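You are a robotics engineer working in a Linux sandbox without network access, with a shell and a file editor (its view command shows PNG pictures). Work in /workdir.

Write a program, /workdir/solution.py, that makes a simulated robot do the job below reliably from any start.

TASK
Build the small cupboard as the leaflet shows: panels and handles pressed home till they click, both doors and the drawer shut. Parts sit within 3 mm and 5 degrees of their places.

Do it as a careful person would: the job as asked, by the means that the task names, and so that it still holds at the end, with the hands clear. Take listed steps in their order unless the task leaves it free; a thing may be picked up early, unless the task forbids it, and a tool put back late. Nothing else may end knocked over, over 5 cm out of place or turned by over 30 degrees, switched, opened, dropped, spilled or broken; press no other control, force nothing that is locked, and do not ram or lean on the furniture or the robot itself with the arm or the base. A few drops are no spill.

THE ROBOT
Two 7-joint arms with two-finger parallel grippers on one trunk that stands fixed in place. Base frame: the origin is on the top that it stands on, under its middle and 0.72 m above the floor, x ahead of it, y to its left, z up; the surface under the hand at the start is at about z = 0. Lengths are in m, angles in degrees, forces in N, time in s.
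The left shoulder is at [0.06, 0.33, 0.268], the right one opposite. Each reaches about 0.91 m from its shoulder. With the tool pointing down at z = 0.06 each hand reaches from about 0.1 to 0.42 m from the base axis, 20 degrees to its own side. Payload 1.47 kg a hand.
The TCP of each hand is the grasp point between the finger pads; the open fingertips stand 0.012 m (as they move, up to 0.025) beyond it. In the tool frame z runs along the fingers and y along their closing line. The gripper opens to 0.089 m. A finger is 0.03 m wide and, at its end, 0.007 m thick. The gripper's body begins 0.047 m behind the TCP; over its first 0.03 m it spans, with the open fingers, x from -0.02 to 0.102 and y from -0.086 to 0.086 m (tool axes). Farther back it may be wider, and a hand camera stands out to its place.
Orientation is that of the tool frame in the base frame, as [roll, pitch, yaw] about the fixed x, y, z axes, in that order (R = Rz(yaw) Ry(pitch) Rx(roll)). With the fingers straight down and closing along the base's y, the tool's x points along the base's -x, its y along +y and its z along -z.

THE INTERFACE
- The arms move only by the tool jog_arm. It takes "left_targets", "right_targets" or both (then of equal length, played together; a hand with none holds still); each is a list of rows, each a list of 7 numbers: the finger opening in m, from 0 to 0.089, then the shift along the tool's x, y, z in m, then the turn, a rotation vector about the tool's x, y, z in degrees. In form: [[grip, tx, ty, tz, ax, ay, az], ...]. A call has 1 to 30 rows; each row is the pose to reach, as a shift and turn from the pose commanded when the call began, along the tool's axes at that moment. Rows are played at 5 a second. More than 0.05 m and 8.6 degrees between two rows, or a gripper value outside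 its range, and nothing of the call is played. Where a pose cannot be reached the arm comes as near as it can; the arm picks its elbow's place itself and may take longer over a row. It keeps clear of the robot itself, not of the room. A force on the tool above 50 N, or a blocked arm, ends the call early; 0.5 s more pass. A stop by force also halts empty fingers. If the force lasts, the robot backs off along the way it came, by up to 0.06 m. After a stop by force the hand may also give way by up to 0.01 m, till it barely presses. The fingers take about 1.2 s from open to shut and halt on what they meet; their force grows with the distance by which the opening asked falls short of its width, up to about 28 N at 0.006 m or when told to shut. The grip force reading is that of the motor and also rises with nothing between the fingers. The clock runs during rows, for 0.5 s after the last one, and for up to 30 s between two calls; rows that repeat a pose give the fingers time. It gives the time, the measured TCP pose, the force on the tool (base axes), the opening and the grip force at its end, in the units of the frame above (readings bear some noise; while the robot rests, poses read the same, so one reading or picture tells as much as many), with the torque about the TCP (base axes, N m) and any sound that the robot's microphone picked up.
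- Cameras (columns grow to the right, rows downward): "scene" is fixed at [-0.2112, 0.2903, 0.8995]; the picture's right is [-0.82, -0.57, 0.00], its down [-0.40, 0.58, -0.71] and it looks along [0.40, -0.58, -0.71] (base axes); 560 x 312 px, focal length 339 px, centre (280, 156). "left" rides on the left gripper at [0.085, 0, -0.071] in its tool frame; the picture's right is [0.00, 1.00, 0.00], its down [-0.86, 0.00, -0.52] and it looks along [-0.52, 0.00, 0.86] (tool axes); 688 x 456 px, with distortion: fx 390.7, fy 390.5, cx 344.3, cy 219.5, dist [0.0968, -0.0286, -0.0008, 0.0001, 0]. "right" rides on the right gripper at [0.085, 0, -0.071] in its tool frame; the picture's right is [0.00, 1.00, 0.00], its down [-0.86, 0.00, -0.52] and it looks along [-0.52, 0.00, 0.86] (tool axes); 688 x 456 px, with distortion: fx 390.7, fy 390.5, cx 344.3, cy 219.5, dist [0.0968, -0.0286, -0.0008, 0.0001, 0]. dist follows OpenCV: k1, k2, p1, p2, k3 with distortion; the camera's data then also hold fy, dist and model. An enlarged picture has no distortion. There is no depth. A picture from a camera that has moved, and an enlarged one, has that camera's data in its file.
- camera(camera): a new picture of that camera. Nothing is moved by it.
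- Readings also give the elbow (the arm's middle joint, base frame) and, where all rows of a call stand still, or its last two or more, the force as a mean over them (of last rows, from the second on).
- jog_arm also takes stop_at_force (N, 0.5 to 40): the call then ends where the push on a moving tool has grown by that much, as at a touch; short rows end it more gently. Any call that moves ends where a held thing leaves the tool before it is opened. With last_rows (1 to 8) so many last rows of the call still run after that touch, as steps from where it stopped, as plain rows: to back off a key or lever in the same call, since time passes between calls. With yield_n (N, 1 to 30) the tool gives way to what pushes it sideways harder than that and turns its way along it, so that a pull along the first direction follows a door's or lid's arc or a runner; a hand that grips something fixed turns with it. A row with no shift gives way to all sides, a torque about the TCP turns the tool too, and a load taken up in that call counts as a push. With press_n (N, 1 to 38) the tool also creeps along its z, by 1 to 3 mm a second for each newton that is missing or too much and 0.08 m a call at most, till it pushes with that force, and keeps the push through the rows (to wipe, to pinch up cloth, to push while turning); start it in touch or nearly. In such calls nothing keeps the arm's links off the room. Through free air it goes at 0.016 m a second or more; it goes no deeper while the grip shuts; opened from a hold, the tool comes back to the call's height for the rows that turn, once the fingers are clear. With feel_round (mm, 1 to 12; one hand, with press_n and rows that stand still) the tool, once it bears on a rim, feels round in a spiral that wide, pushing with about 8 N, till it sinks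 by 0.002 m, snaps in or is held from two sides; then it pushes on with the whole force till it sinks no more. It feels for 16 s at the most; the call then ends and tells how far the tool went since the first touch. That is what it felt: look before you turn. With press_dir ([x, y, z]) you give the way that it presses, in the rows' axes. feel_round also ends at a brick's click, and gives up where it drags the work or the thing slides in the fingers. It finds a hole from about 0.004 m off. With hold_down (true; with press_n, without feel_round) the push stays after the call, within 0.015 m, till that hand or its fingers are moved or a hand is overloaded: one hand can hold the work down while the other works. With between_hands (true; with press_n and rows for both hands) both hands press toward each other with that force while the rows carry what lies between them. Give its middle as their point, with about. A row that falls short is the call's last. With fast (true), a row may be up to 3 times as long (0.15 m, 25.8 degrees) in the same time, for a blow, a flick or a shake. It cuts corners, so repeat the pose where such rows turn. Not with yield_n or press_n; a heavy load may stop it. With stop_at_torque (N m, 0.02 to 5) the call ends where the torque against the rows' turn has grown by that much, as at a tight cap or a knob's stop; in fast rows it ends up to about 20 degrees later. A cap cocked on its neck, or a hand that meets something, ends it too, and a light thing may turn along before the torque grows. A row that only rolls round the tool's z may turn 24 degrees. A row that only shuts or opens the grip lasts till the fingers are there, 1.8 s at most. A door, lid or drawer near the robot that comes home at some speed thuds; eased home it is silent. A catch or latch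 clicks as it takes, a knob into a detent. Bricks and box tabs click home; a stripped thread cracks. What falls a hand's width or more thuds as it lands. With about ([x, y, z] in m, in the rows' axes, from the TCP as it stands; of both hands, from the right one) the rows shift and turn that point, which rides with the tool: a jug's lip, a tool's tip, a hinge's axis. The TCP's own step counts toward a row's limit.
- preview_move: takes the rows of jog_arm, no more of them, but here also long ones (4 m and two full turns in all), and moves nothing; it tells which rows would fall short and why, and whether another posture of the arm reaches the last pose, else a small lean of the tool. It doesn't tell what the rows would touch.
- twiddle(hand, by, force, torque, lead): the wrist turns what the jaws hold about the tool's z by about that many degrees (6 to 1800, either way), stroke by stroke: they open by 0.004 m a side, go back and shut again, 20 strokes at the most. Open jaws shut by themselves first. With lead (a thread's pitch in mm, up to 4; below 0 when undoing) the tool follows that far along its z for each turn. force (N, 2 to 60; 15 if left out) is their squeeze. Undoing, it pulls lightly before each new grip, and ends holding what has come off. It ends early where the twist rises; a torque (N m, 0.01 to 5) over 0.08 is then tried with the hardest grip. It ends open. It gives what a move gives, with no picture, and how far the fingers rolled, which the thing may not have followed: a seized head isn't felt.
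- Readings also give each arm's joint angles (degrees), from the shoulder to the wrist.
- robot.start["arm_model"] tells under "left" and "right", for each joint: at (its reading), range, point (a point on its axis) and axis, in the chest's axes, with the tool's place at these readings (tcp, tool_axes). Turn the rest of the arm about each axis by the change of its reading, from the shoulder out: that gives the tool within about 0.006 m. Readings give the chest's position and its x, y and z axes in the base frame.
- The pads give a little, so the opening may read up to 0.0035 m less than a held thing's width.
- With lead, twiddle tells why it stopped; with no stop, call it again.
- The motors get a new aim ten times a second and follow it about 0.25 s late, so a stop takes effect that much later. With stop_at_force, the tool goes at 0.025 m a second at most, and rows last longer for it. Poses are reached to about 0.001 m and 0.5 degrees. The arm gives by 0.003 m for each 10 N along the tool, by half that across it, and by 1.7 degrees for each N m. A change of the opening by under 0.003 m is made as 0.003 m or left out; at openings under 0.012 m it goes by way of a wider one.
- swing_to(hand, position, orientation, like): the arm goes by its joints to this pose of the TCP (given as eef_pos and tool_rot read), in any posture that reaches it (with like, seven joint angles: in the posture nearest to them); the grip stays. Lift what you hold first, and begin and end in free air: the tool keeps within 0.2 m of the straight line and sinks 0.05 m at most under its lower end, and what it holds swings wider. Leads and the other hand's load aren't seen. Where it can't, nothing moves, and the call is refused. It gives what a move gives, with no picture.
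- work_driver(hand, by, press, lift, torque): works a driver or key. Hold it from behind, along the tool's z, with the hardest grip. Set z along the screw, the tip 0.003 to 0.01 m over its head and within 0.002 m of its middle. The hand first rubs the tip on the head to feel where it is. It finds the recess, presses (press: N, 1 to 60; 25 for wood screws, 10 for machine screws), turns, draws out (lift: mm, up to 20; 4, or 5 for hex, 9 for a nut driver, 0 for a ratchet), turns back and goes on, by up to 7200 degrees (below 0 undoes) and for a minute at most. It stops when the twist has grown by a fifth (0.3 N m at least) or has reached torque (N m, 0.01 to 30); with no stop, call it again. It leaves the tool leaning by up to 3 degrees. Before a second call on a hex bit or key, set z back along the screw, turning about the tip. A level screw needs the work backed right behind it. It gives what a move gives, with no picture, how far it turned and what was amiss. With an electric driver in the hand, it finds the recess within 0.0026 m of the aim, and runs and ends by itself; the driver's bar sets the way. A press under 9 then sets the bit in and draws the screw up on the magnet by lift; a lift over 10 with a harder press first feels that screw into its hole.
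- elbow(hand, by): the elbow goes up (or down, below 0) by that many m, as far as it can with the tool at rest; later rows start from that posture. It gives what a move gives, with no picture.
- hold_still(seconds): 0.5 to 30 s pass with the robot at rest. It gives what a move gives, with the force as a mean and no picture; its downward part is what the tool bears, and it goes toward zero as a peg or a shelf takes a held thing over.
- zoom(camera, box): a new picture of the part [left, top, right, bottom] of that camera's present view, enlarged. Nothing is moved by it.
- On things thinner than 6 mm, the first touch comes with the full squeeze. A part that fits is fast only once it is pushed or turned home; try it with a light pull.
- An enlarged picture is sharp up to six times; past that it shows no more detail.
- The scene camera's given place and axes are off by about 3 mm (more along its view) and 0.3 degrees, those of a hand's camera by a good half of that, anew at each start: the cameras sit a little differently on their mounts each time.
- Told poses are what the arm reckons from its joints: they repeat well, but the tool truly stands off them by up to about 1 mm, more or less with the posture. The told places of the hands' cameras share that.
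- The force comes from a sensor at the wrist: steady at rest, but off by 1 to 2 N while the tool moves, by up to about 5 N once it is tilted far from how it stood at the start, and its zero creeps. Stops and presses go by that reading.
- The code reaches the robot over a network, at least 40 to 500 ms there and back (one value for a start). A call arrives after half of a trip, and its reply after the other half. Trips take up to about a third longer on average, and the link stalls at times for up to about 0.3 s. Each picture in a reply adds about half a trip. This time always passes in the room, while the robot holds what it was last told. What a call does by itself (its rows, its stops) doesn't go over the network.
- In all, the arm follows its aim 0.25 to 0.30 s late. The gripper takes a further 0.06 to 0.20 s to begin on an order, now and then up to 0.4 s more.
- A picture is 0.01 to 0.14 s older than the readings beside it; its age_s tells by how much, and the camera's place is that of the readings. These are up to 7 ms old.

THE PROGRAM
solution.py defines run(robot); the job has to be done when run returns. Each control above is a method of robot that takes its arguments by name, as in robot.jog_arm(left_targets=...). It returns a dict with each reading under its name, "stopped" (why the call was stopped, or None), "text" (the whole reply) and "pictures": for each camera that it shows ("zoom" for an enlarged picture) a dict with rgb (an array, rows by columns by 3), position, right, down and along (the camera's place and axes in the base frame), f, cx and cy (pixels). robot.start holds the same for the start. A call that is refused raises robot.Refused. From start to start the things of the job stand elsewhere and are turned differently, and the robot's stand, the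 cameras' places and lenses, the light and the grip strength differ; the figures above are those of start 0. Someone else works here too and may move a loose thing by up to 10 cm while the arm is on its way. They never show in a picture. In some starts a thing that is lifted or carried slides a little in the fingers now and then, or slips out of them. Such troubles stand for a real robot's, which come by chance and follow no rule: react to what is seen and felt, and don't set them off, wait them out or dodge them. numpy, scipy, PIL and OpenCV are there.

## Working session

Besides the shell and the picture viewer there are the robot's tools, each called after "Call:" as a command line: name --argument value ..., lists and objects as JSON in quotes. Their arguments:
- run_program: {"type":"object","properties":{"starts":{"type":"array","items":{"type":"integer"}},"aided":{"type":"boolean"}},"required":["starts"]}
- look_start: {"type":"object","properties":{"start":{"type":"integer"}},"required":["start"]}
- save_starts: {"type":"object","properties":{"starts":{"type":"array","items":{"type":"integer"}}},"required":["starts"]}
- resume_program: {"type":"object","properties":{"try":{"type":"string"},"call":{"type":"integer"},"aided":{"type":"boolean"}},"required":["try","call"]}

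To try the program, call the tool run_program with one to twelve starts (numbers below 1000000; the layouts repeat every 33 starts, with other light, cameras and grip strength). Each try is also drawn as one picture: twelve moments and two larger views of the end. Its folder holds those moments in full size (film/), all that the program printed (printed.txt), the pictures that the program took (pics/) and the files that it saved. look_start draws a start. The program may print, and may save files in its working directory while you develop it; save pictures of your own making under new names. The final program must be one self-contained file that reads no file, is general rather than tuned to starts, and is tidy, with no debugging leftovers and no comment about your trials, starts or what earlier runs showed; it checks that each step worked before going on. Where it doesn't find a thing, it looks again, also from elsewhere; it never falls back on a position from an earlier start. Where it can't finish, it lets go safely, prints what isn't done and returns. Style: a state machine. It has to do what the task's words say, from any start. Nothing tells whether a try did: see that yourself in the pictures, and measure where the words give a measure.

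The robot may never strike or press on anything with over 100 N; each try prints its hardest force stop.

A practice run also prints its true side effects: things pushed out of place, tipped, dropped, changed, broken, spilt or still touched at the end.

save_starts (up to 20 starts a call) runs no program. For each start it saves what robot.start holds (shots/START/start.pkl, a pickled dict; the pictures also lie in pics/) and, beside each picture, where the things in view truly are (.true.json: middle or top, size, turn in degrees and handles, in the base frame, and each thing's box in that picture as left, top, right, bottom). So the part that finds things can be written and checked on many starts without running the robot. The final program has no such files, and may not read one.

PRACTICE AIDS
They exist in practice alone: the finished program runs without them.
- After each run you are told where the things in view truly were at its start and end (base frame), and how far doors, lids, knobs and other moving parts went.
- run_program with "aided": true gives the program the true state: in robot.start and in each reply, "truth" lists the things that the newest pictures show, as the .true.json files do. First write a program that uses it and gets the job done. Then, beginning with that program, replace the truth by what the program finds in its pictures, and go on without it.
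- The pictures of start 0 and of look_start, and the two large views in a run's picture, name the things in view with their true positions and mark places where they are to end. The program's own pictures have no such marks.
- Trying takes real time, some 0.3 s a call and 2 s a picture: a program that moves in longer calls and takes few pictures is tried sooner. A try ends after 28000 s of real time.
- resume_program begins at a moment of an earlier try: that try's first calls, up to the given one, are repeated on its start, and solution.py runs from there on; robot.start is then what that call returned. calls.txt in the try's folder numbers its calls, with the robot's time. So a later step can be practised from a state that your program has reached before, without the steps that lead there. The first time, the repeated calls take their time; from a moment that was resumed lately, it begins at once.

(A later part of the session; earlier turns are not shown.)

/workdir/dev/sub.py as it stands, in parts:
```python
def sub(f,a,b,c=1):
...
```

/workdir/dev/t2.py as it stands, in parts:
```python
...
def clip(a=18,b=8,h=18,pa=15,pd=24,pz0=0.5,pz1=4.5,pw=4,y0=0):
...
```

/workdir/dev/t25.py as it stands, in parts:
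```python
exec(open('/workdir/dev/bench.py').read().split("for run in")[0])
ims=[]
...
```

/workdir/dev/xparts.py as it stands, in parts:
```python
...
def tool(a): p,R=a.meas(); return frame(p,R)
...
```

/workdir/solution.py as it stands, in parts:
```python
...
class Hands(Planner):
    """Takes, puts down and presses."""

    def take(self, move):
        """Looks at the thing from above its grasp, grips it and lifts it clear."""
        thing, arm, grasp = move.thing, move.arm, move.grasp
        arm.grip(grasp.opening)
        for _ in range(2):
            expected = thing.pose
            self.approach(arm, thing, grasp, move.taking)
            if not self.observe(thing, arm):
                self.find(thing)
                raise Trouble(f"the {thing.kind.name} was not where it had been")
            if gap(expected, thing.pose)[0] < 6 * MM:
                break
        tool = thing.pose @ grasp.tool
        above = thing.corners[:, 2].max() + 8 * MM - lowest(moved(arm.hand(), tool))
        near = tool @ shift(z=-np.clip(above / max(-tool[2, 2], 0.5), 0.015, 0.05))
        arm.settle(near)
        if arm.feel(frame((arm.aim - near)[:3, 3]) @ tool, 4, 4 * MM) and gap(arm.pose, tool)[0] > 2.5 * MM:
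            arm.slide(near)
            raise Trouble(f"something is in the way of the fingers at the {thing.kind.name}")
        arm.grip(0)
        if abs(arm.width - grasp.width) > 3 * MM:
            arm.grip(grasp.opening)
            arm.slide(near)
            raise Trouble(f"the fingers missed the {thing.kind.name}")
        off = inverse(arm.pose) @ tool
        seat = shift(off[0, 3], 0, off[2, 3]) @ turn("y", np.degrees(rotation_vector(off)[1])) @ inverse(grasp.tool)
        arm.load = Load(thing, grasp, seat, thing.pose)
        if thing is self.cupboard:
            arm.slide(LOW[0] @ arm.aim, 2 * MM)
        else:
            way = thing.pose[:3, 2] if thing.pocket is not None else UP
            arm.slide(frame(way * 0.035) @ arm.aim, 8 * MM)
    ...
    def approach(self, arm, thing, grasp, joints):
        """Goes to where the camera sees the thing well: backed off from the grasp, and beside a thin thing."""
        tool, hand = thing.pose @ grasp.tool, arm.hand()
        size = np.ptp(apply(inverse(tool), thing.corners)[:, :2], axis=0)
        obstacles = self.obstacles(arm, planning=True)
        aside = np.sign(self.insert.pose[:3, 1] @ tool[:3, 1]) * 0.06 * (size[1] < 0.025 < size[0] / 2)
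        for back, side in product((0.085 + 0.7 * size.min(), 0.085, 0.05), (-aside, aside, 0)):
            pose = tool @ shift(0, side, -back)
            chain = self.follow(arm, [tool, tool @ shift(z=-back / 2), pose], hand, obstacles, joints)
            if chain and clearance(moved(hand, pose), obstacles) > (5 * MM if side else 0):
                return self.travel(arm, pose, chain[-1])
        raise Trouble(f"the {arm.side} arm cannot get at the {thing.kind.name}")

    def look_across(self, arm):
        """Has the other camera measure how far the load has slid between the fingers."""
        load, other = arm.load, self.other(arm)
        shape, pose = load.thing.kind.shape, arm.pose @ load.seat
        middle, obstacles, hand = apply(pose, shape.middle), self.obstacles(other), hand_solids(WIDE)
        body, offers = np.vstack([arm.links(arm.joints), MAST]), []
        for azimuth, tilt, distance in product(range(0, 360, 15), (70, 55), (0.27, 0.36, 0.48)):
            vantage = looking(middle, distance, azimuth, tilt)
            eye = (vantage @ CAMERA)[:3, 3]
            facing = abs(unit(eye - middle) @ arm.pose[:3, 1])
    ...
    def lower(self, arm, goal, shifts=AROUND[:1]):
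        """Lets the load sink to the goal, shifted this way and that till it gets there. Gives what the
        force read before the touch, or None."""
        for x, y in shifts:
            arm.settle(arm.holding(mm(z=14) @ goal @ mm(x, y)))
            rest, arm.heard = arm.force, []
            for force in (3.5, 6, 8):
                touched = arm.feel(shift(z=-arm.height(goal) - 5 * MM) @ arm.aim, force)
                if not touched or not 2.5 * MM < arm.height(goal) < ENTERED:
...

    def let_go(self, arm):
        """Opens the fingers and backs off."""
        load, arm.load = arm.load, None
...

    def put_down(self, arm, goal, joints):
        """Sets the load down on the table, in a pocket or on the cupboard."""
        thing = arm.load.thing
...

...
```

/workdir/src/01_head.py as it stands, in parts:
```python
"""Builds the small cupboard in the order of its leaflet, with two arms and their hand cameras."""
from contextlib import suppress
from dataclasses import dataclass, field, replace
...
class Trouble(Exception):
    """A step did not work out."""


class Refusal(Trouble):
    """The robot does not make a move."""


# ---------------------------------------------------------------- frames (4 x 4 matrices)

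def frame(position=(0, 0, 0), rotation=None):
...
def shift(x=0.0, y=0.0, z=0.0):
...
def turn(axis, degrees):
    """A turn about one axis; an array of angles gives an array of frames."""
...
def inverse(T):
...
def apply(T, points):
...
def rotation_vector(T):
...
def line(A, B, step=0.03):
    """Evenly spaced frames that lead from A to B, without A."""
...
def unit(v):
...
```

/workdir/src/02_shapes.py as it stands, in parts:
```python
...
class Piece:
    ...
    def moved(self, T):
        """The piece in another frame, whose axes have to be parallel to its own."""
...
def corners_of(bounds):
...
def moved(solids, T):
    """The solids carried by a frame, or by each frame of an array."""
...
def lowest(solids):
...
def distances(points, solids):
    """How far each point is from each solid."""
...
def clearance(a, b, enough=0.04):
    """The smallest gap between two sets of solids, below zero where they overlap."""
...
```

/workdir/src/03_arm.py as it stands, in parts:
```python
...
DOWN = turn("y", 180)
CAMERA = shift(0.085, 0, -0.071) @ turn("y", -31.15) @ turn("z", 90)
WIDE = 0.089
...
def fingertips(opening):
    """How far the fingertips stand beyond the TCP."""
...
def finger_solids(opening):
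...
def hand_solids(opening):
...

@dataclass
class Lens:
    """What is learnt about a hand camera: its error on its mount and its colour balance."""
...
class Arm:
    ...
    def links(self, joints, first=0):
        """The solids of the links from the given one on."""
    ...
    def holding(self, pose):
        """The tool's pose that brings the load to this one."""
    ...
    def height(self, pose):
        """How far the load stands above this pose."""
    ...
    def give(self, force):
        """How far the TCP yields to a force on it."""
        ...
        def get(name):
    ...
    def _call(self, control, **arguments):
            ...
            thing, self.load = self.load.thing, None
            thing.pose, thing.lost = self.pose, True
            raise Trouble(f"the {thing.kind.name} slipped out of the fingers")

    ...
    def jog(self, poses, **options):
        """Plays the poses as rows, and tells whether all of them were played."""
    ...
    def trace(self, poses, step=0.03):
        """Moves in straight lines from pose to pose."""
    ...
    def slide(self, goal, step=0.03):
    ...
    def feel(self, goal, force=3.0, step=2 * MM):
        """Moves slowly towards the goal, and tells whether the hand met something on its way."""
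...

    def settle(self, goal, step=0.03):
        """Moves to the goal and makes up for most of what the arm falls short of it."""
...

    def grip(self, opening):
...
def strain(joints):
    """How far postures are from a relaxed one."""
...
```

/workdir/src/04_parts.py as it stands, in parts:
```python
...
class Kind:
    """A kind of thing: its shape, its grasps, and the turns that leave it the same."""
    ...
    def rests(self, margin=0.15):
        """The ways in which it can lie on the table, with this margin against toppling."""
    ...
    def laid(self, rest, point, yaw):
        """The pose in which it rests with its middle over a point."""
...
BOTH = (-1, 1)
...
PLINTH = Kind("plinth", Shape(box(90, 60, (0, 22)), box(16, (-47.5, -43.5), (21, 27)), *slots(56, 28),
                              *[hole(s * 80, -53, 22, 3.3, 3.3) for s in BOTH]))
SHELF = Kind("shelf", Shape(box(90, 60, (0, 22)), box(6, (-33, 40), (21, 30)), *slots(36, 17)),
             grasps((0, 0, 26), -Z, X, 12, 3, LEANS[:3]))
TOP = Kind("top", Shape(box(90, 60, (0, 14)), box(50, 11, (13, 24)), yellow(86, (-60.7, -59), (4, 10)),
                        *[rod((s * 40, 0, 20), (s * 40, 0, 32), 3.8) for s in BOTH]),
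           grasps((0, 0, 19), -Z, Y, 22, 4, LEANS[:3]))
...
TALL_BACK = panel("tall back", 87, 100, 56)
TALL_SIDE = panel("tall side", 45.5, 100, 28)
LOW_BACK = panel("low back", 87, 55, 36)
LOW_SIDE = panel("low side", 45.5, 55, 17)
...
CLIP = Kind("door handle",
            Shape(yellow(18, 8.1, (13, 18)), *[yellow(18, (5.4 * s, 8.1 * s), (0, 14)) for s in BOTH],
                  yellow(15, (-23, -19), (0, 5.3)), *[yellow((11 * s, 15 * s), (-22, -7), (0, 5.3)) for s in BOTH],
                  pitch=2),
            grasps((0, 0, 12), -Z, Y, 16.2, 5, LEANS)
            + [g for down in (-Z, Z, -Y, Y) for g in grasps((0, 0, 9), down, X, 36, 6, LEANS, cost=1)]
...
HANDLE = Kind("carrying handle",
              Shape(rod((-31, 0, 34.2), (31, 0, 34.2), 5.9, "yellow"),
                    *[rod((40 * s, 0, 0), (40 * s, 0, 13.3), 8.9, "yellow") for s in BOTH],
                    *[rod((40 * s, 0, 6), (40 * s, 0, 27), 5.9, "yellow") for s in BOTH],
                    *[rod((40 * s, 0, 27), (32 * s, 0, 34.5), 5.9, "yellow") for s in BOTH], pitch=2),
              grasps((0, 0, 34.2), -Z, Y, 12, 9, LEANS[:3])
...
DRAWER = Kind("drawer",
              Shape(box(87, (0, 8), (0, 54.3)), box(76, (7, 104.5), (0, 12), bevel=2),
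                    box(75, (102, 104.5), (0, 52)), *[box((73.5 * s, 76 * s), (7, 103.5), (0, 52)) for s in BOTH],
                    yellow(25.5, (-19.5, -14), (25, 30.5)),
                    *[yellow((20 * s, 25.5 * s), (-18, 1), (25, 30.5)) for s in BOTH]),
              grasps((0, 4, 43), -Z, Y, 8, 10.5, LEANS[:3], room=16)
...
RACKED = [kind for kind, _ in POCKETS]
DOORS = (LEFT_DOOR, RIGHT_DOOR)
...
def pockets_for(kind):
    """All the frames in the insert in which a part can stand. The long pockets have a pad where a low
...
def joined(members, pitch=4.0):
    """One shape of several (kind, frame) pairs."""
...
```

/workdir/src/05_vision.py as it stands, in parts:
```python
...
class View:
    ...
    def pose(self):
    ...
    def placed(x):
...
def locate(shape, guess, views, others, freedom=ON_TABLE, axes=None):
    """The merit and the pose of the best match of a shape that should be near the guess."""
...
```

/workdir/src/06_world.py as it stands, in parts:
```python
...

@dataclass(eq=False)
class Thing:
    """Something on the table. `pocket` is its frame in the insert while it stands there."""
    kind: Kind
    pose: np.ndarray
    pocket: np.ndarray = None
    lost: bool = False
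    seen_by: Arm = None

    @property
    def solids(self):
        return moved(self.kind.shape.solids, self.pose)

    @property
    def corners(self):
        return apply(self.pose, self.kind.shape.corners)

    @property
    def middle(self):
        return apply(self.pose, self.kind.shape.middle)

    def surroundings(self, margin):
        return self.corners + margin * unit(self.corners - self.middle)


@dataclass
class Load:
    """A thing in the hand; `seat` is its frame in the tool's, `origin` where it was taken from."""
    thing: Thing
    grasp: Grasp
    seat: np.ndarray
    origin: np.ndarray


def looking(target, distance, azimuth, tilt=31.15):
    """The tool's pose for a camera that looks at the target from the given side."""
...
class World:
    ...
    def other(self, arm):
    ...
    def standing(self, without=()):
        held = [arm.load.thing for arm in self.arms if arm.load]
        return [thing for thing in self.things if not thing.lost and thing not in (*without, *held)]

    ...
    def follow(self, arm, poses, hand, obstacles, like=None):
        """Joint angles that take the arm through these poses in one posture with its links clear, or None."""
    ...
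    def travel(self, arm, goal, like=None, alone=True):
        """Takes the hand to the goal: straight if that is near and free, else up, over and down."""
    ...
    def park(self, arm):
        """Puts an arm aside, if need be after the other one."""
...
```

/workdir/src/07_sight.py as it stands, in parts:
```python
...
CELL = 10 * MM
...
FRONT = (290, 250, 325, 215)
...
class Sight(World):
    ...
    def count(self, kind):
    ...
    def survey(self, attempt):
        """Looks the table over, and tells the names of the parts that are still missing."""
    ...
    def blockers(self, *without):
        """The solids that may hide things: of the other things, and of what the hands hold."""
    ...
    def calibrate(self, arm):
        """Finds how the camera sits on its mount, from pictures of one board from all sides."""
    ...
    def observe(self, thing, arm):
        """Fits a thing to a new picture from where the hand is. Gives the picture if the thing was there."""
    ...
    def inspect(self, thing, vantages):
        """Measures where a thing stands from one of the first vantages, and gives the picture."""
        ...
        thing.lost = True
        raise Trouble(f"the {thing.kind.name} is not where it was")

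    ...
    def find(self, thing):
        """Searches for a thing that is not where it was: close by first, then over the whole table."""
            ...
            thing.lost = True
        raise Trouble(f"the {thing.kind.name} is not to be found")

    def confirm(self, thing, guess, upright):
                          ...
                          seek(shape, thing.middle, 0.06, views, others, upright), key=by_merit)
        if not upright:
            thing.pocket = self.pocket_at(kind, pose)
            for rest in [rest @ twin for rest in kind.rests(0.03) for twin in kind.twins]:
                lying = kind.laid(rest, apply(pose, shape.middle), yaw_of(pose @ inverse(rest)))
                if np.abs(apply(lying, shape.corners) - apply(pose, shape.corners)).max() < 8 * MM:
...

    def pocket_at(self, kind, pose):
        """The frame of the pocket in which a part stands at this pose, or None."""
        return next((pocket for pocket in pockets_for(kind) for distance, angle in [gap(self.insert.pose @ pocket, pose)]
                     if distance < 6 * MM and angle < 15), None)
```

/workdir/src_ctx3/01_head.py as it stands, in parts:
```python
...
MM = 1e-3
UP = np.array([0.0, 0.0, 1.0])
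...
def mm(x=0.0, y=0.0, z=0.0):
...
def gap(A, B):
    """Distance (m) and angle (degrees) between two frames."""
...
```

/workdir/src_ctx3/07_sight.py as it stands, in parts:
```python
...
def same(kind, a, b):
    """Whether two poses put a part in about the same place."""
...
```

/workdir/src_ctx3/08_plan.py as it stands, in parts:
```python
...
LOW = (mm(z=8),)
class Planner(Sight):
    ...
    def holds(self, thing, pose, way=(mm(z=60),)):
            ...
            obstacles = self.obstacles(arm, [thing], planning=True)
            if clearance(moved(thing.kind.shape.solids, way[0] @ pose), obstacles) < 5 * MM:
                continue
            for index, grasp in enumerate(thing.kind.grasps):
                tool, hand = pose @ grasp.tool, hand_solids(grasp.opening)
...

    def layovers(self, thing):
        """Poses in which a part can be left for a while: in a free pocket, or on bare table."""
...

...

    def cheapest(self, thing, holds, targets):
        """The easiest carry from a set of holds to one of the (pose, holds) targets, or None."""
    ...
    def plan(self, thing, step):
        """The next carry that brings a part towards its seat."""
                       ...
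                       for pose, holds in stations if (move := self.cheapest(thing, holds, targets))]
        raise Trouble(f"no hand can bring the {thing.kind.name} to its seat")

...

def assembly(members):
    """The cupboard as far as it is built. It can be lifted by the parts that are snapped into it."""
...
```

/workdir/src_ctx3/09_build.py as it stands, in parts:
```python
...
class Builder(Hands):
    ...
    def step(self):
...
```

```bash
cd /workdir && cat > /tmp/e2.py <<'EOF'
import sys; sys.path.insert(0,'/workdir/dev')
from sub import sub
sub('src/07_sight.py','''        if not upright:
            thing.pocket = self.pocket_at(kind, pose)
            for rest''','''        thing.pocket = self.pocket_at(kind, pose)
        if thing.pocket is None and not upright:
            for rest''')
sub('src/07_sight.py','''        return next((pocket for pocket in pockets_for(kind) for distance, angle in [gap(self.insert.pose @ pocket, pose)]
                     if distance < 6 * MM and angle < 15), None)
''','''        return next((pocket for pocket in pockets_for(kind)
                     if np.all(np.less(gap(self.insert.pose @ pocket, pose), (6 * MM, 15)))), None)
''')
sub('src/06_world.py','if not thing.lost and thing not in (*without, *held)]','if thing not in (*without, *held)]')
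sub('src/03_arm.py','thing.pose, thing.lost = self.pose, True','thing.pose, thing.lost = shift(*self.pose[:2, 3]), True')
sub('src/03_arm.py','''    def settle(self''','''    def nudge(self, goal, force=1.5):
        """Feels towards the goal among things that slide easily. A stop with no push at rest does not count."""
        way, rest = unit((goal - self.aim)[:3, 3]), self.force
        for _ in range(6):
            if not self.feel(goal, force, MM):
                return False
            if (rest - self.force) @ way > 0.5:
                break
        return True

    def settle(self''')
# ---- planner
s=open('src/08_plan.py').read()
a=s.index('@dataclass(eq=False)\nclass Step'); b=s.index('@dataclass\nclass Move')
s=s[:a]+'''@dataclass(eq=False)
class Step:
    """A part's seat in the cupboard; the way to it, as shifts in the cupboard's axes; the points of the part
    on which fingertips can press it home; how hard it is pushed in the hand, if it clicks; and the shift at
    which the hand leaves it."""
    kind: Kind
    seat: np.ndarray
    way: tuple
    spots: tuple
    push: float = 0.0
    short: np.ndarray = field(default_factory=shift)
    pokes: int = 0


def steps_of_leaflet():
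    down = (mm(z=45), mm(z=14))

    def panels(back, side, z, top):
        beside = (mm(0, -7, top + 40), mm(0, -7, 14), mm(z=14))
        return [Step(back, mm(0, 52, z), down, [(0, 0, top + 8)], 32),
                *[Step(side, mm(82 * s, 0, z) @ turn("z", 90), beside, [(0, 0, top + 8)], 32) for s in BOTH]]

    return [*panels(TALL_BACK, TALL_SIDE, 22, 100),
            *[Step(kind, mm(43 * s, -53, 22), (mm(3 * s, -7, 140), mm(3 * s, -7, 14), mm(z=14)), [(-25 * s, -5, 45)])
              for kind, s in zip(DOORS, BOTH)],
            *[Step(CLIP, mm(25.75 * s, -53, 102.4), (mm(z=50), mm(z=26)), [(0, 0, 18)], 32) for s in BOTH],
            Step(SHELF, mm(z=122), down, [(0, 30, 30), (-75, 0, 22), (75, 0, 22)], 42),
            *panels(LOW_BACK, LOW_SIDE, 144, 55),
            Step(TOP, mm(z=199), down, [(0, 45, 14), (-72, 0, 14), (72, 0, 14)], 42),
            Step(HANDLE, mm(z=223), down, [(0, 0, 40), (-30, 0, 40), (30, 0, 40)], 25),
            Step(DRAWER, mm(0, -57.5, 144), (mm(0, -125, 25), mm(0, -117, 1.5)), [(0, -19.5, 24)], short=mm(y=-37.5))]


'''+s[b:]
open('src/08_plan.py','w').write(s)
sub('src/08_plan.py','''            if clearance(moved(thing.kind.shape.solids, way[0] @ pose), obstacles) < 5 * MM:
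                continue
''','''            if pose is not thing.pose and clearance(moved(thing.kind.shape.solids, way[0] @ pose), obstacles) < 5 * MM:
                continue
''')
s=open('src/08_plan.py').read()
a=s.index('    def layovers'); b=s.index('    def cheapest')
s=s[:a]+'''    def clearings(self, thing):
        """Points of bare table with room for a part: one handy for each arm, and one for both."""
        grid, bare = self.bare
        radius = np.linalg.norm(np.ptp(thing.kind.shape.bounds, axis=0)) / 2
        spots = grid[cv2.distanceTransform(np.pad(bare[1:-1, 1:-1], 1), cv2.DIST_L2, 5) * CELL > radius]
        spots = spots[distances(spots, self.blockers(thing)).min(1) > radius + 0.01]
        reaches = [np.linalg.norm(spots[:, :2] - arm.shoulder[:2], axis=1) for arm in self.arms]
        costs = (*[abs(reach - 0.38) for reach in reaches], np.maximum(*reaches))
        return spots[list({np.argmin(cost) for cost in costs if len(cost)})]

    def layovers(self, thing):
        """Poses in which a part can be left for a while: in a free pocket, on the cupboard or on bare table."""
        taken = [other.pocket for other in self.standing([thing]) if other.pocket is not None]
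        poses = [self.insert.pose @ pocket for pocket in pockets_for(thing.kind)
                 if all(gap(pocket, other)[0] > MM for other in taken)]
        if thing.kind is HANDLE and self.cupboard.kind.shape.bounds[1, 2] > 0.2:
            poses += [self.cupboard.pose @ turn("z", yaw) @ mm(0, 74 if yaw % 180 else 44, 213) @ twin
                      for yaw in (0, 90, 180, 270) for twin in HANDLE.twins]
        return poses + [thing.kind.laid(rest @ twin, spot, yaw) for spot, rest, twin, yaw in product(
            self.clearings(thing), thing.kind.rests(), thing.kind.twins, range(0, 360, 45))]

    def seats(self, thing, step):
        """The ways of holding a part at its seat, for each of the turns that leave it the same."""
        axes = frame(rotation=self.cupboard.pose[:3, :3])
        way = [axes @ T @ inverse(axes @ step.short) for T in step.way]
        poses = [self.cupboard.pose @ step.short @ step.seat @ twin for twin in thing.kind.twins]
        return [(pose, self.holds(thing, pose, way)) for pose in poses]

'''+s[b:]
a=s.index('def assembly')
s=s[:a]+'''def assembly(steps):
    """The cupboard after these steps. It can be lifted by the parts that are snapped into it."""
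    holds = [replace(grasp, tool=step.seat @ grasp.tool) for step in steps if step.push and step.kind is not CLIP
             for grasp in step.kind.grasps if grasp.tool[2, 2] < -0.8]
    return Kind("cupboard", joined([(PLINTH, np.eye(4))] + [(step.kind, step.seat) for step in steps]), holds)


'''
open('src/08_plan.py','w').write(s)
EOF
python /tmp/e2.py && grep -n "^   #" runs/026_start112/out.txt | tail -12 | cut -c1-170; grep -n "fit_clip" runs/026_start104/out.txt | head -8 | cut -c1-170
```

```text
192:   #490 l lower z274.2 F[0.  0.5 0.5] w12.0 row 9: F 
194:   #491 l press z274.1 F[0.2 0.1 3.7] w12.0  
195:   #492 l press z274.1 F[0.1 1.1 8.9] w12.0  
196:   #493 l press z273.9 F[ 0.   2.1 15.5] w12.0  
197:   #494 l press z273.8 F[-0.5  0.1 18. ] w12.0  
198:   #495 l press z272.4 F[ 1.2  1.5 22.9] w12.0  ['snap']
199:   #496 l press z272.5 F[ 0.2 -2.3  2.3] w12.0  
207:   #525 r slide_drawer z206.4 F[ 0.3 -1.  -1.2] w8.0  
208:   #526 r slide_drawer z206.9 F[-0.2  2.5  0.6] w8.0  
209:   #527 r slide_drawer z205.8 F[ 0.4 -0.2  0. ] w24.3  
210:   #528 r slide_drawer z251.1 F[ 0.3 -0.8 -0.1] w24.3  
211:   #541 l poke z190.5 F[-0.2  0.7  0.6] w0.0  
74:   #219 r fit_clip z159.6 F[0.3 0.2 0.7] w16.5  
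75:   #220 r fit_clip z159.1 F[0.3 0.1 0.3] w16.5  
76:   #221 r fit_clip z156.2 F[0.3 0.1 0.4] w16.5  
77:   #222 r fit_clip z153.4 F[ 0.4 -0.1  0.2] w16.5  
78:   #223 r fit_clip z152.3 F[ 0.1 -0.1  0.7] w16.5 row 4: F 
86:   #245 r fit_clip z160.3 F[0.1 0.1 0.4] w16.5  
87:   #246 r fit_clip z160.4 F[0.1 0.2 0.2] w16.5  
88:   #247 r fit_clip z154.2 F[0.1 0.1 0.2] w16.5  
```

```bash
cd /workdir && cat > /tmp/e3.py <<'EOF'
s=open('src/03_arm.py').read()
a=s.index('    def nudge'); b=s.index('    def settle')
s=s[:a]+'''    def nudge(self, goal, step=1.5 * MM, force=1.2):
        """The same for things that slide under a light push: the force is read at rest after each step."""
        way, rest = unit((goal - self.aim)[:3, 3]), self.force
        for pose in line(self.aim, goal, step):
            self.slide(pose)
            if (rest - self.force) @ way > force:
                return True
        return False

'''+s[b:]
open('src/03_arm.py','w').write(s)
EOF
python /tmp/e3.py; cat > src/09_build.py <<'EOF'
# ---------------------------------------------------------------- handling the parts

ENTERED = 4.5 * MM
AROUND = ((0, 0), (0, 1.3), (0, -1.3), (1.8, 0), (-1.8, 0), (0, 2.6), (0, -2.6), (3.6, 0), (-3.6, 0))
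HARDEST = 46


class Hands(Planner):
    """Takes, puts down and presses."""

    def take(self, move):
        """Looks at the thing from above its grasp, grips it and lifts it clear."""
        thing, arm, grasp = move.thing, move.arm, move.grasp
        arm.grip(grasp.opening)
        for _ in range(2):
            expected = thing.pose
            self.approach(arm, thing, grasp, move.taking)
            if not self.observe(thing, arm) and thing.seen_by is None:
                thing.lost = True
                raise Trouble(f"the {thing.kind.name} is not where it was")
            if gap(expected, thing.pose)[0] < 6 * MM:
                break
        tool, thing.seen_by = thing.pose @ grasp.tool, None
        above = thing.corners[:, 2].max() + 8 * MM - lowest(moved(arm.hand(), tool))
        near = tool @ shift(z=-np.clip(above / max(-tool[2, 2], 0.5), 0.015, 0.05))
        if clearance(moved(arm.hand(), [near, tool]), self.obstacles(arm, [thing])) < -1.5 * MM:
            raise Trouble(f"the {thing.kind.name} has to be taken in another way")
        arm.settle(near)
        if arm.feel(frame((arm.aim - near)[:3, 3]) @ tool, 4, 4 * MM) and gap(arm.pose, tool)[0] > 2.5 * MM:
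            arm.slide(near)
            raise Trouble(f"something is in the way of the fingers at the {thing.kind.name}")
        arm.grip(0)
        if abs(arm.width - grasp.width) > 3 * MM:
            arm.grip(grasp.opening)
            arm.slide(near)
            raise Trouble(f"the fingers missed the {thing.kind.name}")
        off = inverse(arm.pose) @ tool
        seat = shift(off[0, 3], 0, off[2, 3]) @ turn("y", np.degrees(rotation_vector(off)[1])) @ inverse(grasp.tool)
        arm.load = Load(thing, grasp, seat, thing.pose)
        if thing is self.cupboard:
            arm.slide(LOW[0] @ arm.aim, 2 * MM)
        else:
            way, thing.pocket = UP if thing.pocket is None else thing.pose[:3, 2], None
            arm.slide(frame(way * 0.035) @ arm.aim, 8 * MM)

    def approach(self, arm, thing, grasp, joints):
        """Goes to where the camera sees the thing well: backed off from the grasp, and beside a thin thing."""
        tool, hand = thing.pose @ grasp.tool, arm.hand()
        size = np.ptp(apply(inverse(tool), thing.corners)[:, :2], axis=0)
        obstacles = self.obstacles(arm, planning=True)
        aside = np.sign(self.insert.pose[:3, 1] @ tool[:3, 1]) * 0.06 * (size[1] < 0.025 < size[0] / 2)
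        for back, side in product((0.085 + 0.7 * size.min(), 0.085, 0.05), (-aside, aside, 0)):
            pose = tool @ shift(0, side, -back)
            chain = self.follow(arm, [tool, tool @ shift(z=-back / 2), pose], hand, obstacles, joints)
            if chain and clearance(moved(hand, pose), obstacles) > (5 * MM if side else 0):
                return self.travel(arm, pose, chain[-1])
        raise Trouble(f"the {arm.side} arm cannot get at the {thing.kind.name}")

    def look_across(self, arm):
        """Has the other camera measure how far the load has slid between the fingers."""
        load, other = arm.load, self.other(arm)
        shape, pose = load.thing.kind.shape, arm.pose @ load.seat
        middle, obstacles, hand = apply(pose, shape.middle), self.obstacles(other), hand_solids(WIDE)
        screens, offers = np.vstack([arm.links(arm.joints), self.blockers(load.thing)]), []
        for azimuth, tilt, distance in product(range(0, 360, 15), (70, 55), (0.27, 0.36, 0.48)):
            vantage = looking(middle, distance, azimuth, tilt)
            eye = (vantage @ CAMERA)[:3, 3]
            facing = abs(unit(eye - middle) @ arm.pose[:3, 1])
            if (facing > 0.4 and distances(np.linspace(middle, eye, 12)[2:], screens).min() > 0.035
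                    and clearance(moved(hand, vantage), obstacles) > 0.03
                    and (chain := self.follow(other, [vantage], hand, obstacles))):
                offers.append((strain(chain[0]) + distance - 4 * facing, vantage, chain[0]))
        other.grip(WIDE)
        for _, vantage, joints in sorted(offers, key=by_merit)[:6]:
            with suppress(Trouble):
                self.travel(other, vantage, joints, alone=False)
                break
        else:
            return
        view = self.view(other, Thing(load.thing.kind, pose).surroundings(0.04))
        self.park(other)
        others = np.vstack([self.blockers(load.thing), moved(finger_solids(arm.width)[:4], arm.pose)])
        merit, found = locate(shape, pose, [view], others, (0.7, 0.05, 1.3, 0, 1.3, 0), arm.pose @ mm(z=15))
        seat = inverse(arm.pose) @ found
        seat = shift(y=(load.seat - seat)[1, 3]) @ seat
        if merit > SEEN and np.abs(apply(seat, shape.corners) - apply(load.seat, shape.corners)).max() > 2.5 * MM:
            load.seat = seat

    def lower(self, arm, goal, shifts):
        """Lets the load sink to the goal, shifted this way and that till it gets there. Gives what the
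        force read before the touch, or None."""
        for x, y in shifts:
            arm.settle(arm.holding(mm(z=14) @ goal @ mm(x, y)))
            rest, arm.heard = arm.force, ""
            for force in (3.5, 6, 8):
                touched = arm.feel(shift(z=-arm.height(goal) - 5 * MM) @ arm.aim, force)
                if not touched or not 2.5 * MM < arm.height(goal) < 6.5 * MM:
                    break
            if touched and (arm.height(goal) < ENTERED or "snap" in arm.heard):
                return rest
            if not touched:
                break
        arm.slide(mm(z=14 - arm.height(goal) / MM) @ arm.aim)
        return None

    def let_go(self, arm):
        """Opens the fingers and backs off."""
        load, arm.load = arm.load, None
        load.thing.seen_by = None
        arm.grip(load.grasp.opening)
        arm.slide(arm.aim @ mm(z=-50), 10 * MM)

    def put_down(self, arm, goal, joints=None):
        """Sets the load down on the table, in a pocket or on the cupboard."""
        thing = arm.load.thing
        pocket = self.pocket_at(thing.kind, goal)
        if thing is self.cupboard:
            arm.slide(arm.holding(LOW[0] @ goal), 8 * MM)
        else:
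            self.travel(arm, arm.holding(mm(z=60) @ goal), joints)
        if pocket is None:
            arm.feel(arm.holding(mm(z=-4) @ goal), 2.5, 3 * MM)
        else:
            goal = self.insert.pose @ pocket
            for shifts in (AROUND[:3], AROUND):
                if not arm.feel(arm.holding(mm(z=24) @ goal), 5, 5 * MM) and self.lower(arm, mm(z=10) @ goal, shifts):
                    break
        thing.pose, thing.pocket = shift(*(arm.pose @ arm.load.seat - goal)[:2, 3]) @ goal, pocket
        self.let_go(arm)
EOF
echo
```

```text
(no output)
```

```bash
cd /workdir && cat > /tmp/e4.py <<'EOF'
s=open('src/09_build.py').read()
a=s.index('    def put_down')
s=s[:a]+'''    def put_down(self, arm, goal, joints=None):
        """Sets the load down on the table, in a pocket or on the cupboard."""
        thing = arm.load.thing
        pocket = self.pocket_at(thing.kind, goal)
        if thing is self.cupboard:
            arm.slide(arm.holding(LOW[0] @ goal), 8 * MM)
        else:
            self.travel(arm, arm.holding(mm(z=60) @ goal), joints)
        if pocket is not None:
            goal = self.insert.pose @ pocket
            for shifts in (AROUND[:3], AROUND):
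                if not arm.feel(arm.holding(mm(z=14) @ goal), 4, 4 * MM) and self.lower(arm, goal, shifts) is not None:
                    break
                arm.slide(arm.holding(mm(z=140) @ goal), 0.015)
                self.look_across(arm)
            else:
                raise Trouble(f"the {thing.kind.name} does not go into its pocket")
        elif thing is self.cupboard or not arm.feel(arm.holding(mm(z=14) @ goal), 4, 4 * MM):
            arm.feel(arm.holding(mm(z=-4) @ goal), 2.5)
        thing.pose, thing.pocket = shift(*(arm.pose @ arm.load.seat - goal)[:2, 3]) @ goal, pocket
        self.let_go(arm)

    def lay_aside(self, arm):
        """Lowers the load onto bare table as it hangs, and lets it go there."""
        thing, hand, pose = arm.load.thing, arm.hand(), arm.pose @ arm.load.seat
        rest = shift(z=-lowest(moved(hand, arm.pose)) + MM) @ pose
        rest[:2, 3] = 0
        obstacles = self.obstacles(arm, planning=True)
        for spot, yaw in product(self.clearings(thing), range(0, 360, 45)):
            goal = thing.kind.laid(rest, spot, yaw)
            tools = [arm.holding(mm(z=z) @ goal) for z in (60, 0)]
            if clearance(moved(hand, tools), obstacles) > 0 and (chain := self.follow(arm, tools, hand, obstacles)):
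                self.put_down(arm, goal, chain[0])
                thing.lost = True
                return
        raise Trouble(f"there is no room to lay the {thing.kind.name} down")

    def press(self, arm, most, rest):
        """Pushes down ever harder till it clicks, keeps the push straight, and eases it again. `rest` is
        what the force read before the touch."""
        start = arm.pose
        for force in np.linspace(most / 5, most, 5):
            if "snap" in arm.heard or arm.stopped and force > most / 5 or gap(arm.pose, start)[0] > 15 * MM:
                break
            missing = UP * force - (arm.force - rest)
            goal = frame(-arm.give(missing * [0.5, 0.5, 1])) @ arm.aim
            arm.jog(line(arm.aim, goal, MM) + [goal])
        arm.jog([frame(arm.give(arm.force - rest)) @ arm.aim] * 2)
        return "snap" in arm.heard

    def touch(self, spot, way, leans):
        """Brings the shut fingers of a hand before a spot, to push along `way`, and gives that arm."""
        hand, offers = hand_solids(0), []
        tip = apply(shift(z=fingertips(0)), corners_of(np.array([[-16, -7, 0], [16, 7, 0]]) * MM))
        for arm, lean, yaw in product(self.arms, leans, (0, 90, 180, 270)):
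            tool = frame(rotation=(self.cupboard.pose @ turn("x", lean) @ turn("z", yaw) @ DOWN)[:3, :3])
            ends = apply(tool, tip)
            tool[:3, 3] = spot - ends.mean(0) - way * np.max((ends - ends.mean(0)) @ way)
            obstacles, poses = self.obstacles(arm, planning=True), [frame(way * d * MM) @ tool for d in (-12, -4, 40)]
            poses[2] = poses[2] if way @ UP > -0.5 else tool
            if clearance(moved(hand, poses[:2]), obstacles) > MM and (chain := self.follow(arm, poses, hand, obstacles)):
                effort = strain(chain[0]) + np.abs(chain[0] - arm.joints).max() / 200
                offers.append((effort + (arm is not self.cupboard.seen_by), arm, poses[0], chain[0]))
        if not offers:
            raise Trouble("no hand can get there to press")
        _, arm, start, joints = min(offers, key=by_merit)
        arm.grip(0)
        self.travel(arm, start, joints)
        arm.settle(start)
        return arm
'''
open('src/09_build.py','w').write(s)
EOF
python /tmp/e4.py
```

```text
(no output)
```

```bash
cd /workdir && cat > /tmp/e5.py <<'EOF'
import sys; sys.path.insert(0,'/workdir/dev')
from sub import sub
s=open('src/09_build.py').read()
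a=s.index('    def lay_aside')
s=s[:a]+'''    def lay_aside(self, arm):
        """Lowers the load as it hangs, onto bare table if the arm gets there, and lets it go."""
        thing, hand, obstacles = arm.load.thing, arm.hand(), self.obstacles(arm, planning=True)
        hanging = frame(rotation=(arm.pose @ arm.load.seat)[:3, :3])
        rest = shift(z=MM - lowest(moved(hand, arm.holding(hanging)))) @ hanging
        for spot, yaw in product(self.clearings(thing), range(0, 360, 45)):
            tools = [arm.holding(mm(z=z) @ thing.kind.laid(rest, spot, yaw)) for z in (60, 0)]
            if clearance(moved(hand, tools), obstacles) > 0 and (chain := self.follow(arm, tools, hand, obstacles)):
                with suppress(Trouble):
                    self.travel(arm, tools[0], chain[0])
                break
        if arm.load:
            arm.feel(shift(z=-lowest(moved(hand, arm.aim)) - 4 * MM) @ arm.aim, 3, 3 * MM)
            thing.pose, thing.lost = arm.pose @ arm.load.seat, True
            self.let_go(arm)

    def press(self, arm, most, rest):
        """Pushes down ever harder till it clicks, keeps the push straight, and eases it again. `rest` is
        what the force read before the touch."""
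        start = arm.pose
        for force in np.linspace(most / 5, most, 5):
            goal = frame(-arm.give((UP * force - arm.force + rest) * [0.5, 0.5, 1])) @ arm.aim
            if "snap" in arm.heard or gap(arm.pose, start)[0] > 0.015 or not arm.jog(line(arm.aim, goal, MM) + [goal]):
                break
        arm.jog([frame(arm.give(arm.force - rest)) @ arm.aim] * 2)
        return "snap" in arm.heard

    def point_at(self, thing, spot, way, run=0.0, leans=(0,)):
        """Brings the shut fingers of a hand 12 mm before a spot that is to be pushed, and gives that arm."""
        hand, offers = hand_solids(0), []
        tip = apply(shift(z=fingertips(0)), corners_of(np.array([[-16, -7, 0], [16, 7, 0]]) * MM))
        for arm, lean, yaw in product(self.arms, leans, (0, 90, 180, 270)):
            tool = frame(rotation=self.cupboard.pose[:3, :3]) @ turn("x", lean) @ turn("z", yaw) @ DOWN
            ends = apply(tool, tip)
            tool[:3, 3] = spot - ends.mean(0) - way * np.max((ends - ends.mean(0)) @ way)
            poses = [frame(way * ahead) @ tool for ahead in (-12 * MM, -4 * MM, run - 2 * MM)]
            obstacles = self.obstacles(arm, [thing], planning=True)
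            room = min(clearance(moved(hand, poses), obstacles), clearance(moved(hand, poses[:2]), thing.solids))
            if room > MM and (chain := self.follow(arm, poses, hand, obstacles)):
                effort = strain(chain[0]) + np.abs(chain[0] - arm.joints).max() / 200
                offers.append((effort + (arm is not self.cupboard.seen_by), arm, poses[0], chain[0]))
        if not offers:
            return None
        _, arm, start, joints = min(offers, key=by_merit)
        arm.grip(0)
        self.travel(arm, start, joints)
        arm.settle(start)
        return arm


# ---------------------------------------------------------------- the state machine

PATIENCE = 8


class Builder(Hands):
    """Each state is a method that does its part of the work and gives the next state."""

    def __init__(self, robot):
        super().__init__(robot)
        self.steps, self.done = steps_of_leaflet(), []
        self.surveyed, self.checked = False, True
        self.move = self.twin = self.placed = None
        self.troubles, self.misses = Counter(), 0

    def run(self):
        state = self.choose
        while state:
            try:
                state = state()
            except Trouble as trouble:
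                print(f"Trouble: {trouble}.")
                self.troubles[len(self.done)] += trouble.weight
                state = self.recover if self.troubles[len(self.done)] < PATIENCE else None
        self.finish()

    @property
    def step(self):
        return self.steps[0]

    def seat(self, offset=np.eye(4)):
        """Where the part is to go, moved by `offset` in the cupboard's axes."""
        return self.cupboard.pose @ offset @ self.step.seat @ self.twin

    def choose(self):
        if not self.surveyed:
            return self.look_around
        if any(thing.lost for thing in self.things):
            return self.search
        if self.placed:
            return self.press_home if self.step.push else self.shut
        if not self.checked:
            return self.check
        if not self.steps:
            return None
        seat = (self.cupboard.pose @ self.step.seat)[:3, 3]
        thing = min([thing for thing in self.things if thing.kind is self.step.kind],
                    key=lambda thing: (thing.pocket is not None, np.linalg.norm(thing.middle - seat)))
        self.move = self.plan(thing, self.step)
        return self.measure

    def look_around(self):
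        if missing := self.survey(self.troubles[0] % 4):
            raise Trouble("not found: " + ", ".join(missing))
        self.surveyed = True
        return self.choose

    def search(self):
        self.cupboard.seen_by = self.insert.seen_by = None
        self.checked = not self.done
        for thing in self.things:
            if thing.lost:
                self.find(thing)
        return self.choose

    def measure(self):
        """Has the hand that is to carry the part measure where it comes from and where it goes."""
        move = self.move
        for arm in (self.other(move.arm), move.arm):
            if not arm.lens.calibrated:
                self.calibrate(arm)
        racked = move.thing.pocket is not None or self.pocket_at(move.thing.kind, move.goal) is not None
        for base, needed in ((self.insert, racked), (self.cupboard, move.final)):
            if needed and base.seen_by is not move.arm:
                vantages = self.vantages(base, [move.arm]) or self.vantages(base)
                if vantages and base.seen_by is not vantages[0][0]:
                    self.inspect(base, vantages)
                    return self.choose
        return self.fetch

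    def fetch(self):
        move = self.move
        turned = inverse(self.cupboard.pose @ self.step.seat) @ move.goal
        self.twin, self.misses = min(move.thing.kind.twins, key=lambda twin: gap(twin, turned)[1]), 0
        self.take(move)
        return self.bring if move.final else self.lay_over

    def lay_over(self):
        self.put_down(self.move.arm, self.move.goal, self.move.putting)
        return self.choose

    def bring(self):
        arm, step = self.move.arm, self.step
        self.travel(arm, arm.holding(self.seat(step.way[0])), self.move.putting)
        if self.misses:
            self.sound(arm, self.seat(shift(*step.way[0][:2, 3])))
        for offset in step.way[1:]:
            if arm.feel(arm.holding(self.seat(offset)), 5, 5 * MM):
                return self.realign
        return {CLIP: self.fit_clip, DRAWER: self.slide_drawer}.get(step.kind, self.insert_part)

    def realign(self):
        """After a miss: backs the part out. A panel is measured anew in the fingers, others are put back."""
        arm = self.move.arm
        self.misses += 1
        back = self.seat(self.step.way[0])[:3, 3] - (arm.pose @ arm.load.seat)[:3, 3]
        for share in ([1, 1, 0], [0, 0, 1]) if self.step.kind is DRAWER else ([0, 0, 1], [1, 1, 0]):
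            arm.slide(frame(back * share) @ arm.aim, 0.015)
        self.cupboard.seen_by = None
        if self.misses > 3 or self.step.kind not in RACKED:
            raise Trouble(f"the {self.step.kind.name} does not go into its seat")
        arm.slide(mm(z=max(0, 130 - self.step.way[0][2, 3] / MM)) @ arm.aim)
        self.look_across(arm)
        self.inspect(self.cupboard, self.vantages(self.cupboard, [arm]) or self.vantages(self.cupboard))
        return self.bring

    def insert_part(self):
        arm, step = self.move.arm, self.step
        rest = self.lower(arm, self.seat(), AROUND if self.misses else AROUND[:1 if step.kind in RACKED else 5])
        if rest is None:
            return self.realign
        if step.push:
            self.press(arm, step.push, rest)
        return self.release

    def fit_clip(self):
        """The clip goes in tipped, till its low end meets the notch's end, and is then brought level."""
        arm, step = self.move.arm, self.step
        side = np.sign(step.seat[0, 3])
        pivot = step.seat @ mm(18 * side, 0, 13)

        def tipped(x, y, z, angle=8):
            return arm.holding(self.seat(mm(x * side, y, z) @ pivot @ turn("y", angle * side) @ inverse(pivot)))

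        for y in (0, 1.3, -1.3, 2.6, -2.6):
            arm.settle(tipped(-2, y, 20))
            rest, arm.heard = arm.force, ""
            if not arm.feel(tipped(-2, y, 2.5), 3):
                break
        else:
            return self.realign
        for x in (0, 2, -2):
            rows = ((-1, 8), (0.3, 8), (1.5, 8), (1.5, 6), (1.5, 4), (1, 2), (0.5, 0), (0, 0), (0, 0))
            arm.jog([tipped(x + ahead, y, 2.5, angle) for ahead, angle in rows], stop_at_force=8)
            arm.feel(tipped(x, y, -2, 0), 4)
            if arm.height(self.seat()) < 3.5 * MM:
                self.press(arm, step.push, rest)
                return self.release
            arm.trace([tipped(x, y, 7, 0), tipped(-2, y, 7), tipped(-2, y, 2.5)], 3 * MM)
        return self.realign

    def slide_drawer(self):
        """The drawer's back passes between shelf and top, and then between the sides. Where it catches,
        the torque tells on which side."""
        arm, cupboard, aside = self.move.arm, self.cupboard.pose, np.zeros(3)
        depth = DRAWER.shape.bounds[1, 1]

        def back():
            return apply(inverse(cupboard) @ arm.pose @ arm.load.seat, (0, depth, 0.026))

        def with_back_at(y):
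            return arm.holding(self.seat(frame(aside) @ shift(0, y - depth - self.step.seat[1, 3], 1.5 * MM)))

        y = -0.062
        for _ in range(10):
            arm.settle(with_back_at(y - 3 * MM))
            force, torque = arm.force, arm.torque
            if not arm.nudge(with_back_at(max(y + 8 * MM, -0.036))):
                break
            lever = arm.pose[:3, 3] - apply(cupboard, back())
            away = np.cross(Y, (arm.torque - torque + np.cross(lever, arm.force - force)) @ cupboard[:3, :3])
            y = back()[1]
            arm.slide(with_back_at(y - 3 * MM))
            aside += 1.3 * MM * np.sign(away) * (Z if y < -0.051 else X)
        else:
            return self.realign
        arm.nudge(with_back_at((self.step.short @ self.step.seat)[1, 3] + depth), 5 * MM, 2)
        return self.release if back()[1] > -0.02 else self.realign

    def release(self):
        arm, step = self.move.arm, self.step
        self.placed = arm.load.thing
        self.placed.pose = arm.pose @ arm.load.seat if step.kind is DRAWER else self.cupboard.pose @ step.seat
        if "snap" in arm.heard and step.push or step.kind in DOORS:
            self.count_in()
        self.let_go(arm)
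        return self.choose

    def press_home(self):
        """Presses with shut fingers on a part that has not clicked in the hand."""
        for spot in self.step.spots:
            if arm := self.point_at(self.placed, apply(self.placed.pose, np.array(spot) * MM), -UP):
                rest, arm.heard = arm.force, ""
                if arm.feel(mm(z=-20) @ arm.aim, 4):
                    self.press(arm, HARDEST, rest)
                if "snap" in arm.heard:
                    self.count_in()
                arm.slide(mm(z=15) @ arm.aim)
                if not self.placed:
                    return self.choose
        self.placed.lost, self.placed = True, None
        raise Trouble(f"the {self.step.kind.name} does not click")

    def shut(self):
        """Pushes a door or the drawer to."""
        step, way = self.step, self.cupboard.pose[:3, 1]
        spot, home = (apply(pose, np.array(step.spots[0]) * MM)
                      for pose in (self.placed.pose, self.cupboard.pose @ step.seat))
        run = (home - spot) @ way
        arm = self.point_at(self.placed, spot, way, run, (0, 12, 25, 45, 65))
        step.pokes += 1
        if arm:
            arm.nudge(frame(way * (12 * MM + run - 4 * MM)) @ arm.aim, 6 * MM, 2)
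            arm.nudge(frame(way * (4 + 2 * step.pokes + 4 * (step.kind is DRAWER)) * MM) @ arm.aim)
            arm.slide(frame(-way * 0.015) @ arm.aim)
        self.count_in()
        return self.choose

    def count_in(self):
        """Books the placed part as one of the cupboard's."""
        print(f"The {self.step.kind.name} is in.")
        self.things.remove(self.placed)
        self.done.append(self.steps.pop(0))
        self.cupboard.kind, self.placed, self.checked = assembly(self.done), None, False

    def check(self):
        """Looks where the cupboard stands, and after work on its front whether doors and drawer are shut."""
        cupboard, arm, last = self.cupboard, self.move.arm, self.done[-1].kind
        front = last in (*DOORS, CLIP, DRAWER) and (self.vantages(cupboard, [arm], sides=FRONT)
                                                    or self.vantages(cupboard, sides=FRONT))
        view = self.inspect(cupboard, front or self.vantages(cupboard, [arm]) or self.vantages(cupboard))
        for step in [step for step in self.done if front and not step.push]:
            rest, seat = [other for other in self.done if other is not step], cupboard.pose @ step.seat
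            others = np.vstack([self.blockers(cupboard), moved(assembly(rest).shape.solids, cupboard.pose)])
            freedom = (0.03, 1, 0.03, 0, 0, 0) if step.kind is DRAWER else (0.03, 0.03, 0.03, 0, 0, 1.5)
            merit, pose = locate(step.kind.shape, seat, [view], others, freedom, seat @ mm(37 * np.sign(step.seat[0, 3])))
            ajar = step.spots[0][1] * MM - apply(inverse(seat) @ pose, np.array(step.spots[0]) * MM)[1]
            gone = merit < 0.4 and (last in DOORS or step.kind is DRAWER)
            if gone or merit > 0.55 and ajar > (2 + 0.7 * step.pokes) * MM:
                self.things.append(Thing(step.kind, pose, lost=gone))
                self.placed, self.done, cupboard.kind = None if gone else self.things[-1], rest, assembly(rest)
                self.steps.insert(0, step)
                raise Trouble(f"the {step.kind.name} " + ("is not in its seat" if gone else "stands ajar"))
        self.checked = True
        return self.choose

    def recover(self):
        """Puts back what a hand holds, or lays it aside if that has failed."""
        for arm in self.arms:
            if arm.load and arm.load.origin is None:
                self.lay_aside(arm)
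            elif arm.load:
                origin, arm.load.origin = arm.load.origin, None
                self.put_down(arm, origin)
        return self.choose

    def finish(self):
        for action, arm in product((self.lay_aside, self.park), self.arms):
            with suppress(Trouble):
                if arm.load or action == self.park:
                    action(arm)
        if self.steps:
            print("Not done:", ", ".join(step.kind.name for step in self.steps))
        else:
            print("The cupboard is built." if self.checked else "The cupboard is built, but could not be looked over.")


def run(robot):
    Builder(robot).run()
'''
open('src/09_build.py','w').write(s)
sub('src/09_build.py','''    def let_go(self''','''    def sound(self, arm, goal):
        """Touches down with the tabs beside their slots, to learn how low the load hangs."""
        above, tabs = mm(z=14) @ goal, -arm.load.thing.kind.shape.bounds[0, 2]
        if arm.feel(arm.holding(above), 3, 4 * MM) or arm.feel(arm.holding(goal), 2.5):
            arm.load.seat = inverse(arm.pose) @ shift(z=tabs - arm.height(goal)) @ arm.pose @ arm.load.seat
        arm.slide(arm.holding(above))

    def let_go(self''')
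sub('src/01_head.py','''    """A step did not work out."""
''','''    """A step did not work out."""
    weight = 1


class Impasse(Trouble):
    """A trouble that another try is unlikely to mend."""
    weight = 4
''')
sub('src/01_head.py','from contextlib','from collections import Counter\nfrom contextlib')
sub('src/07_sight.py','raise Trouble(f"the {thing.kind.name} is not to be found")','raise Impasse(f"the {thing.kind.name} is not to be found")')
sub('src/08_plan.py','raise Trouble(f"no hand can bring','raise Impasse(f"no hand can bring')
sub('src/08_plan.py','''        return [Step(back, mm(0, 52, z), down, [(0, 0, top + 8)], 32),''','''        return [Step(back, mm(0, 52, z), (mm(7, 0, 45), mm(z=14)), [(0, 0, top + 8)], 32),''')
sub('src/08_plan.py','(mm(3 * s, -7, 140), mm(3 * s, -7, 14), mm(z=14))','(mm(7 * s, -4, 140), mm(7 * s, -4, 14), mm(z=14))')
sub('src/09_build.py','''                thing.lost = True
                raise Trouble(f"the {thing.kind.name} is not where it was")''','''                thing.lost, self.insert.lost = True, thing.pocket is not None
                raise Trouble(f"the {thing.kind.name} is not where it was")''')
EOF
python /tmp/e5.py; cat dev/t13.py | head -40
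```

```text
# offline feasibility of all steps on all layouts
exec(open('/workdir/dev/dv.py').read())
from layouts import truth
import os
def alltruth(s):
    T={}
    for t in truth(s): T[(t['name'],tuple(t['centre']))]=t
    for d in glob.glob('/workdir/runs/01[45]_*'):
        if int(d.split('start')[1])%33==s:
            for x in pickle.load(open(d+'/survey.pkl','rb')):
                for t in x[3] or []: T.setdefault((t['name'],tuple(t['centre'])),t)
    return list(T.values())
def world_of(s):
    W=Planner(FakeRobot(s)); W.floor=.15; TT=alltruth(s); names={'small cupboard plinth':PLINTH,'small cupboard shelf':SHELF,'small cupboard top':TOP,'small drawer':DRAWER,'door handle':CLIP,'carrying handle':HANDLE,'packing insert':INSERT,'small cupboard leaflet':LEAFLET}
    for t in TT:
        k=names.get(t['name'])
        if k is None: continue
        T=tpose(t)
        if k is DRAWER: T=T@mm(0,-42.4)
        if k is CLIP: T=T@mm(0,7.5)
        if k is HANDLE: T=T@mm(0,20,10.25)@turn('x',97.2)
        if k is LEAFLET: T=T@mm(0,-96)@LEAFLET_REST
        if any(o.kind is k and gap(o.pose,T)[0]<.01 for o in W.things) or sum(o.kind is k for o in W.things)>(k is CLIP): continue
        W.things.append(Thing(k,T))
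    g=lambda k:next((t for t in W.things if t.kind is k),None)
    if g(INSERT) is None:
        a,b=[np.array(next(t for t in TT if t['name']==n)['centre']) for n in('tall back panel','low back panel')]; u=unit((a-b)[:2])
        W.things.append(Thing(INSERT,flat(*(a[:2]-.11*u),np.degrees(np.arctan2(u[1],u[0]))-90)))
    W.insert,W.cupboard=g(INSERT),g(PLINTH)
    if W.insert is None or W.cupboard is None: return None
    if g(LEAFLET) is None:
        xs=max(t.corners[:,0].max() for t in W.things if abs(t.middle[1]-W.cupboard.middle[1])<.3)
        W.things.append(Thing(LEAFLET,flat(min(.57,max(.51,xs+.02)),W.cupboard.middle[1],-90)@LEAFLET_REST))
    W.things+=[Thing(k,W.insert.pose@p,p) for k,p in POCKETS]
    W.fixed=np.vstack([TABLE,solids_of(box((810,1300),2000,(0,2000)))])
    grid=ground((-0.3,-1.1),(1.1,0.9),CELL); ymin=min(t.corners[:,1].min() for t in W.things)-.03
    W.bare=grid,np.uint8((grid[...,0]>.1)&(grid[...,0]<.55)&(grid[...,1]>ymin)&(grid[...,1]<W.insert.middle[1]+.25))
    return W
if __name__=='__main__':
  for s in map(int,sys.argv[1:]) if sys.argv[1:] else range(33):
```

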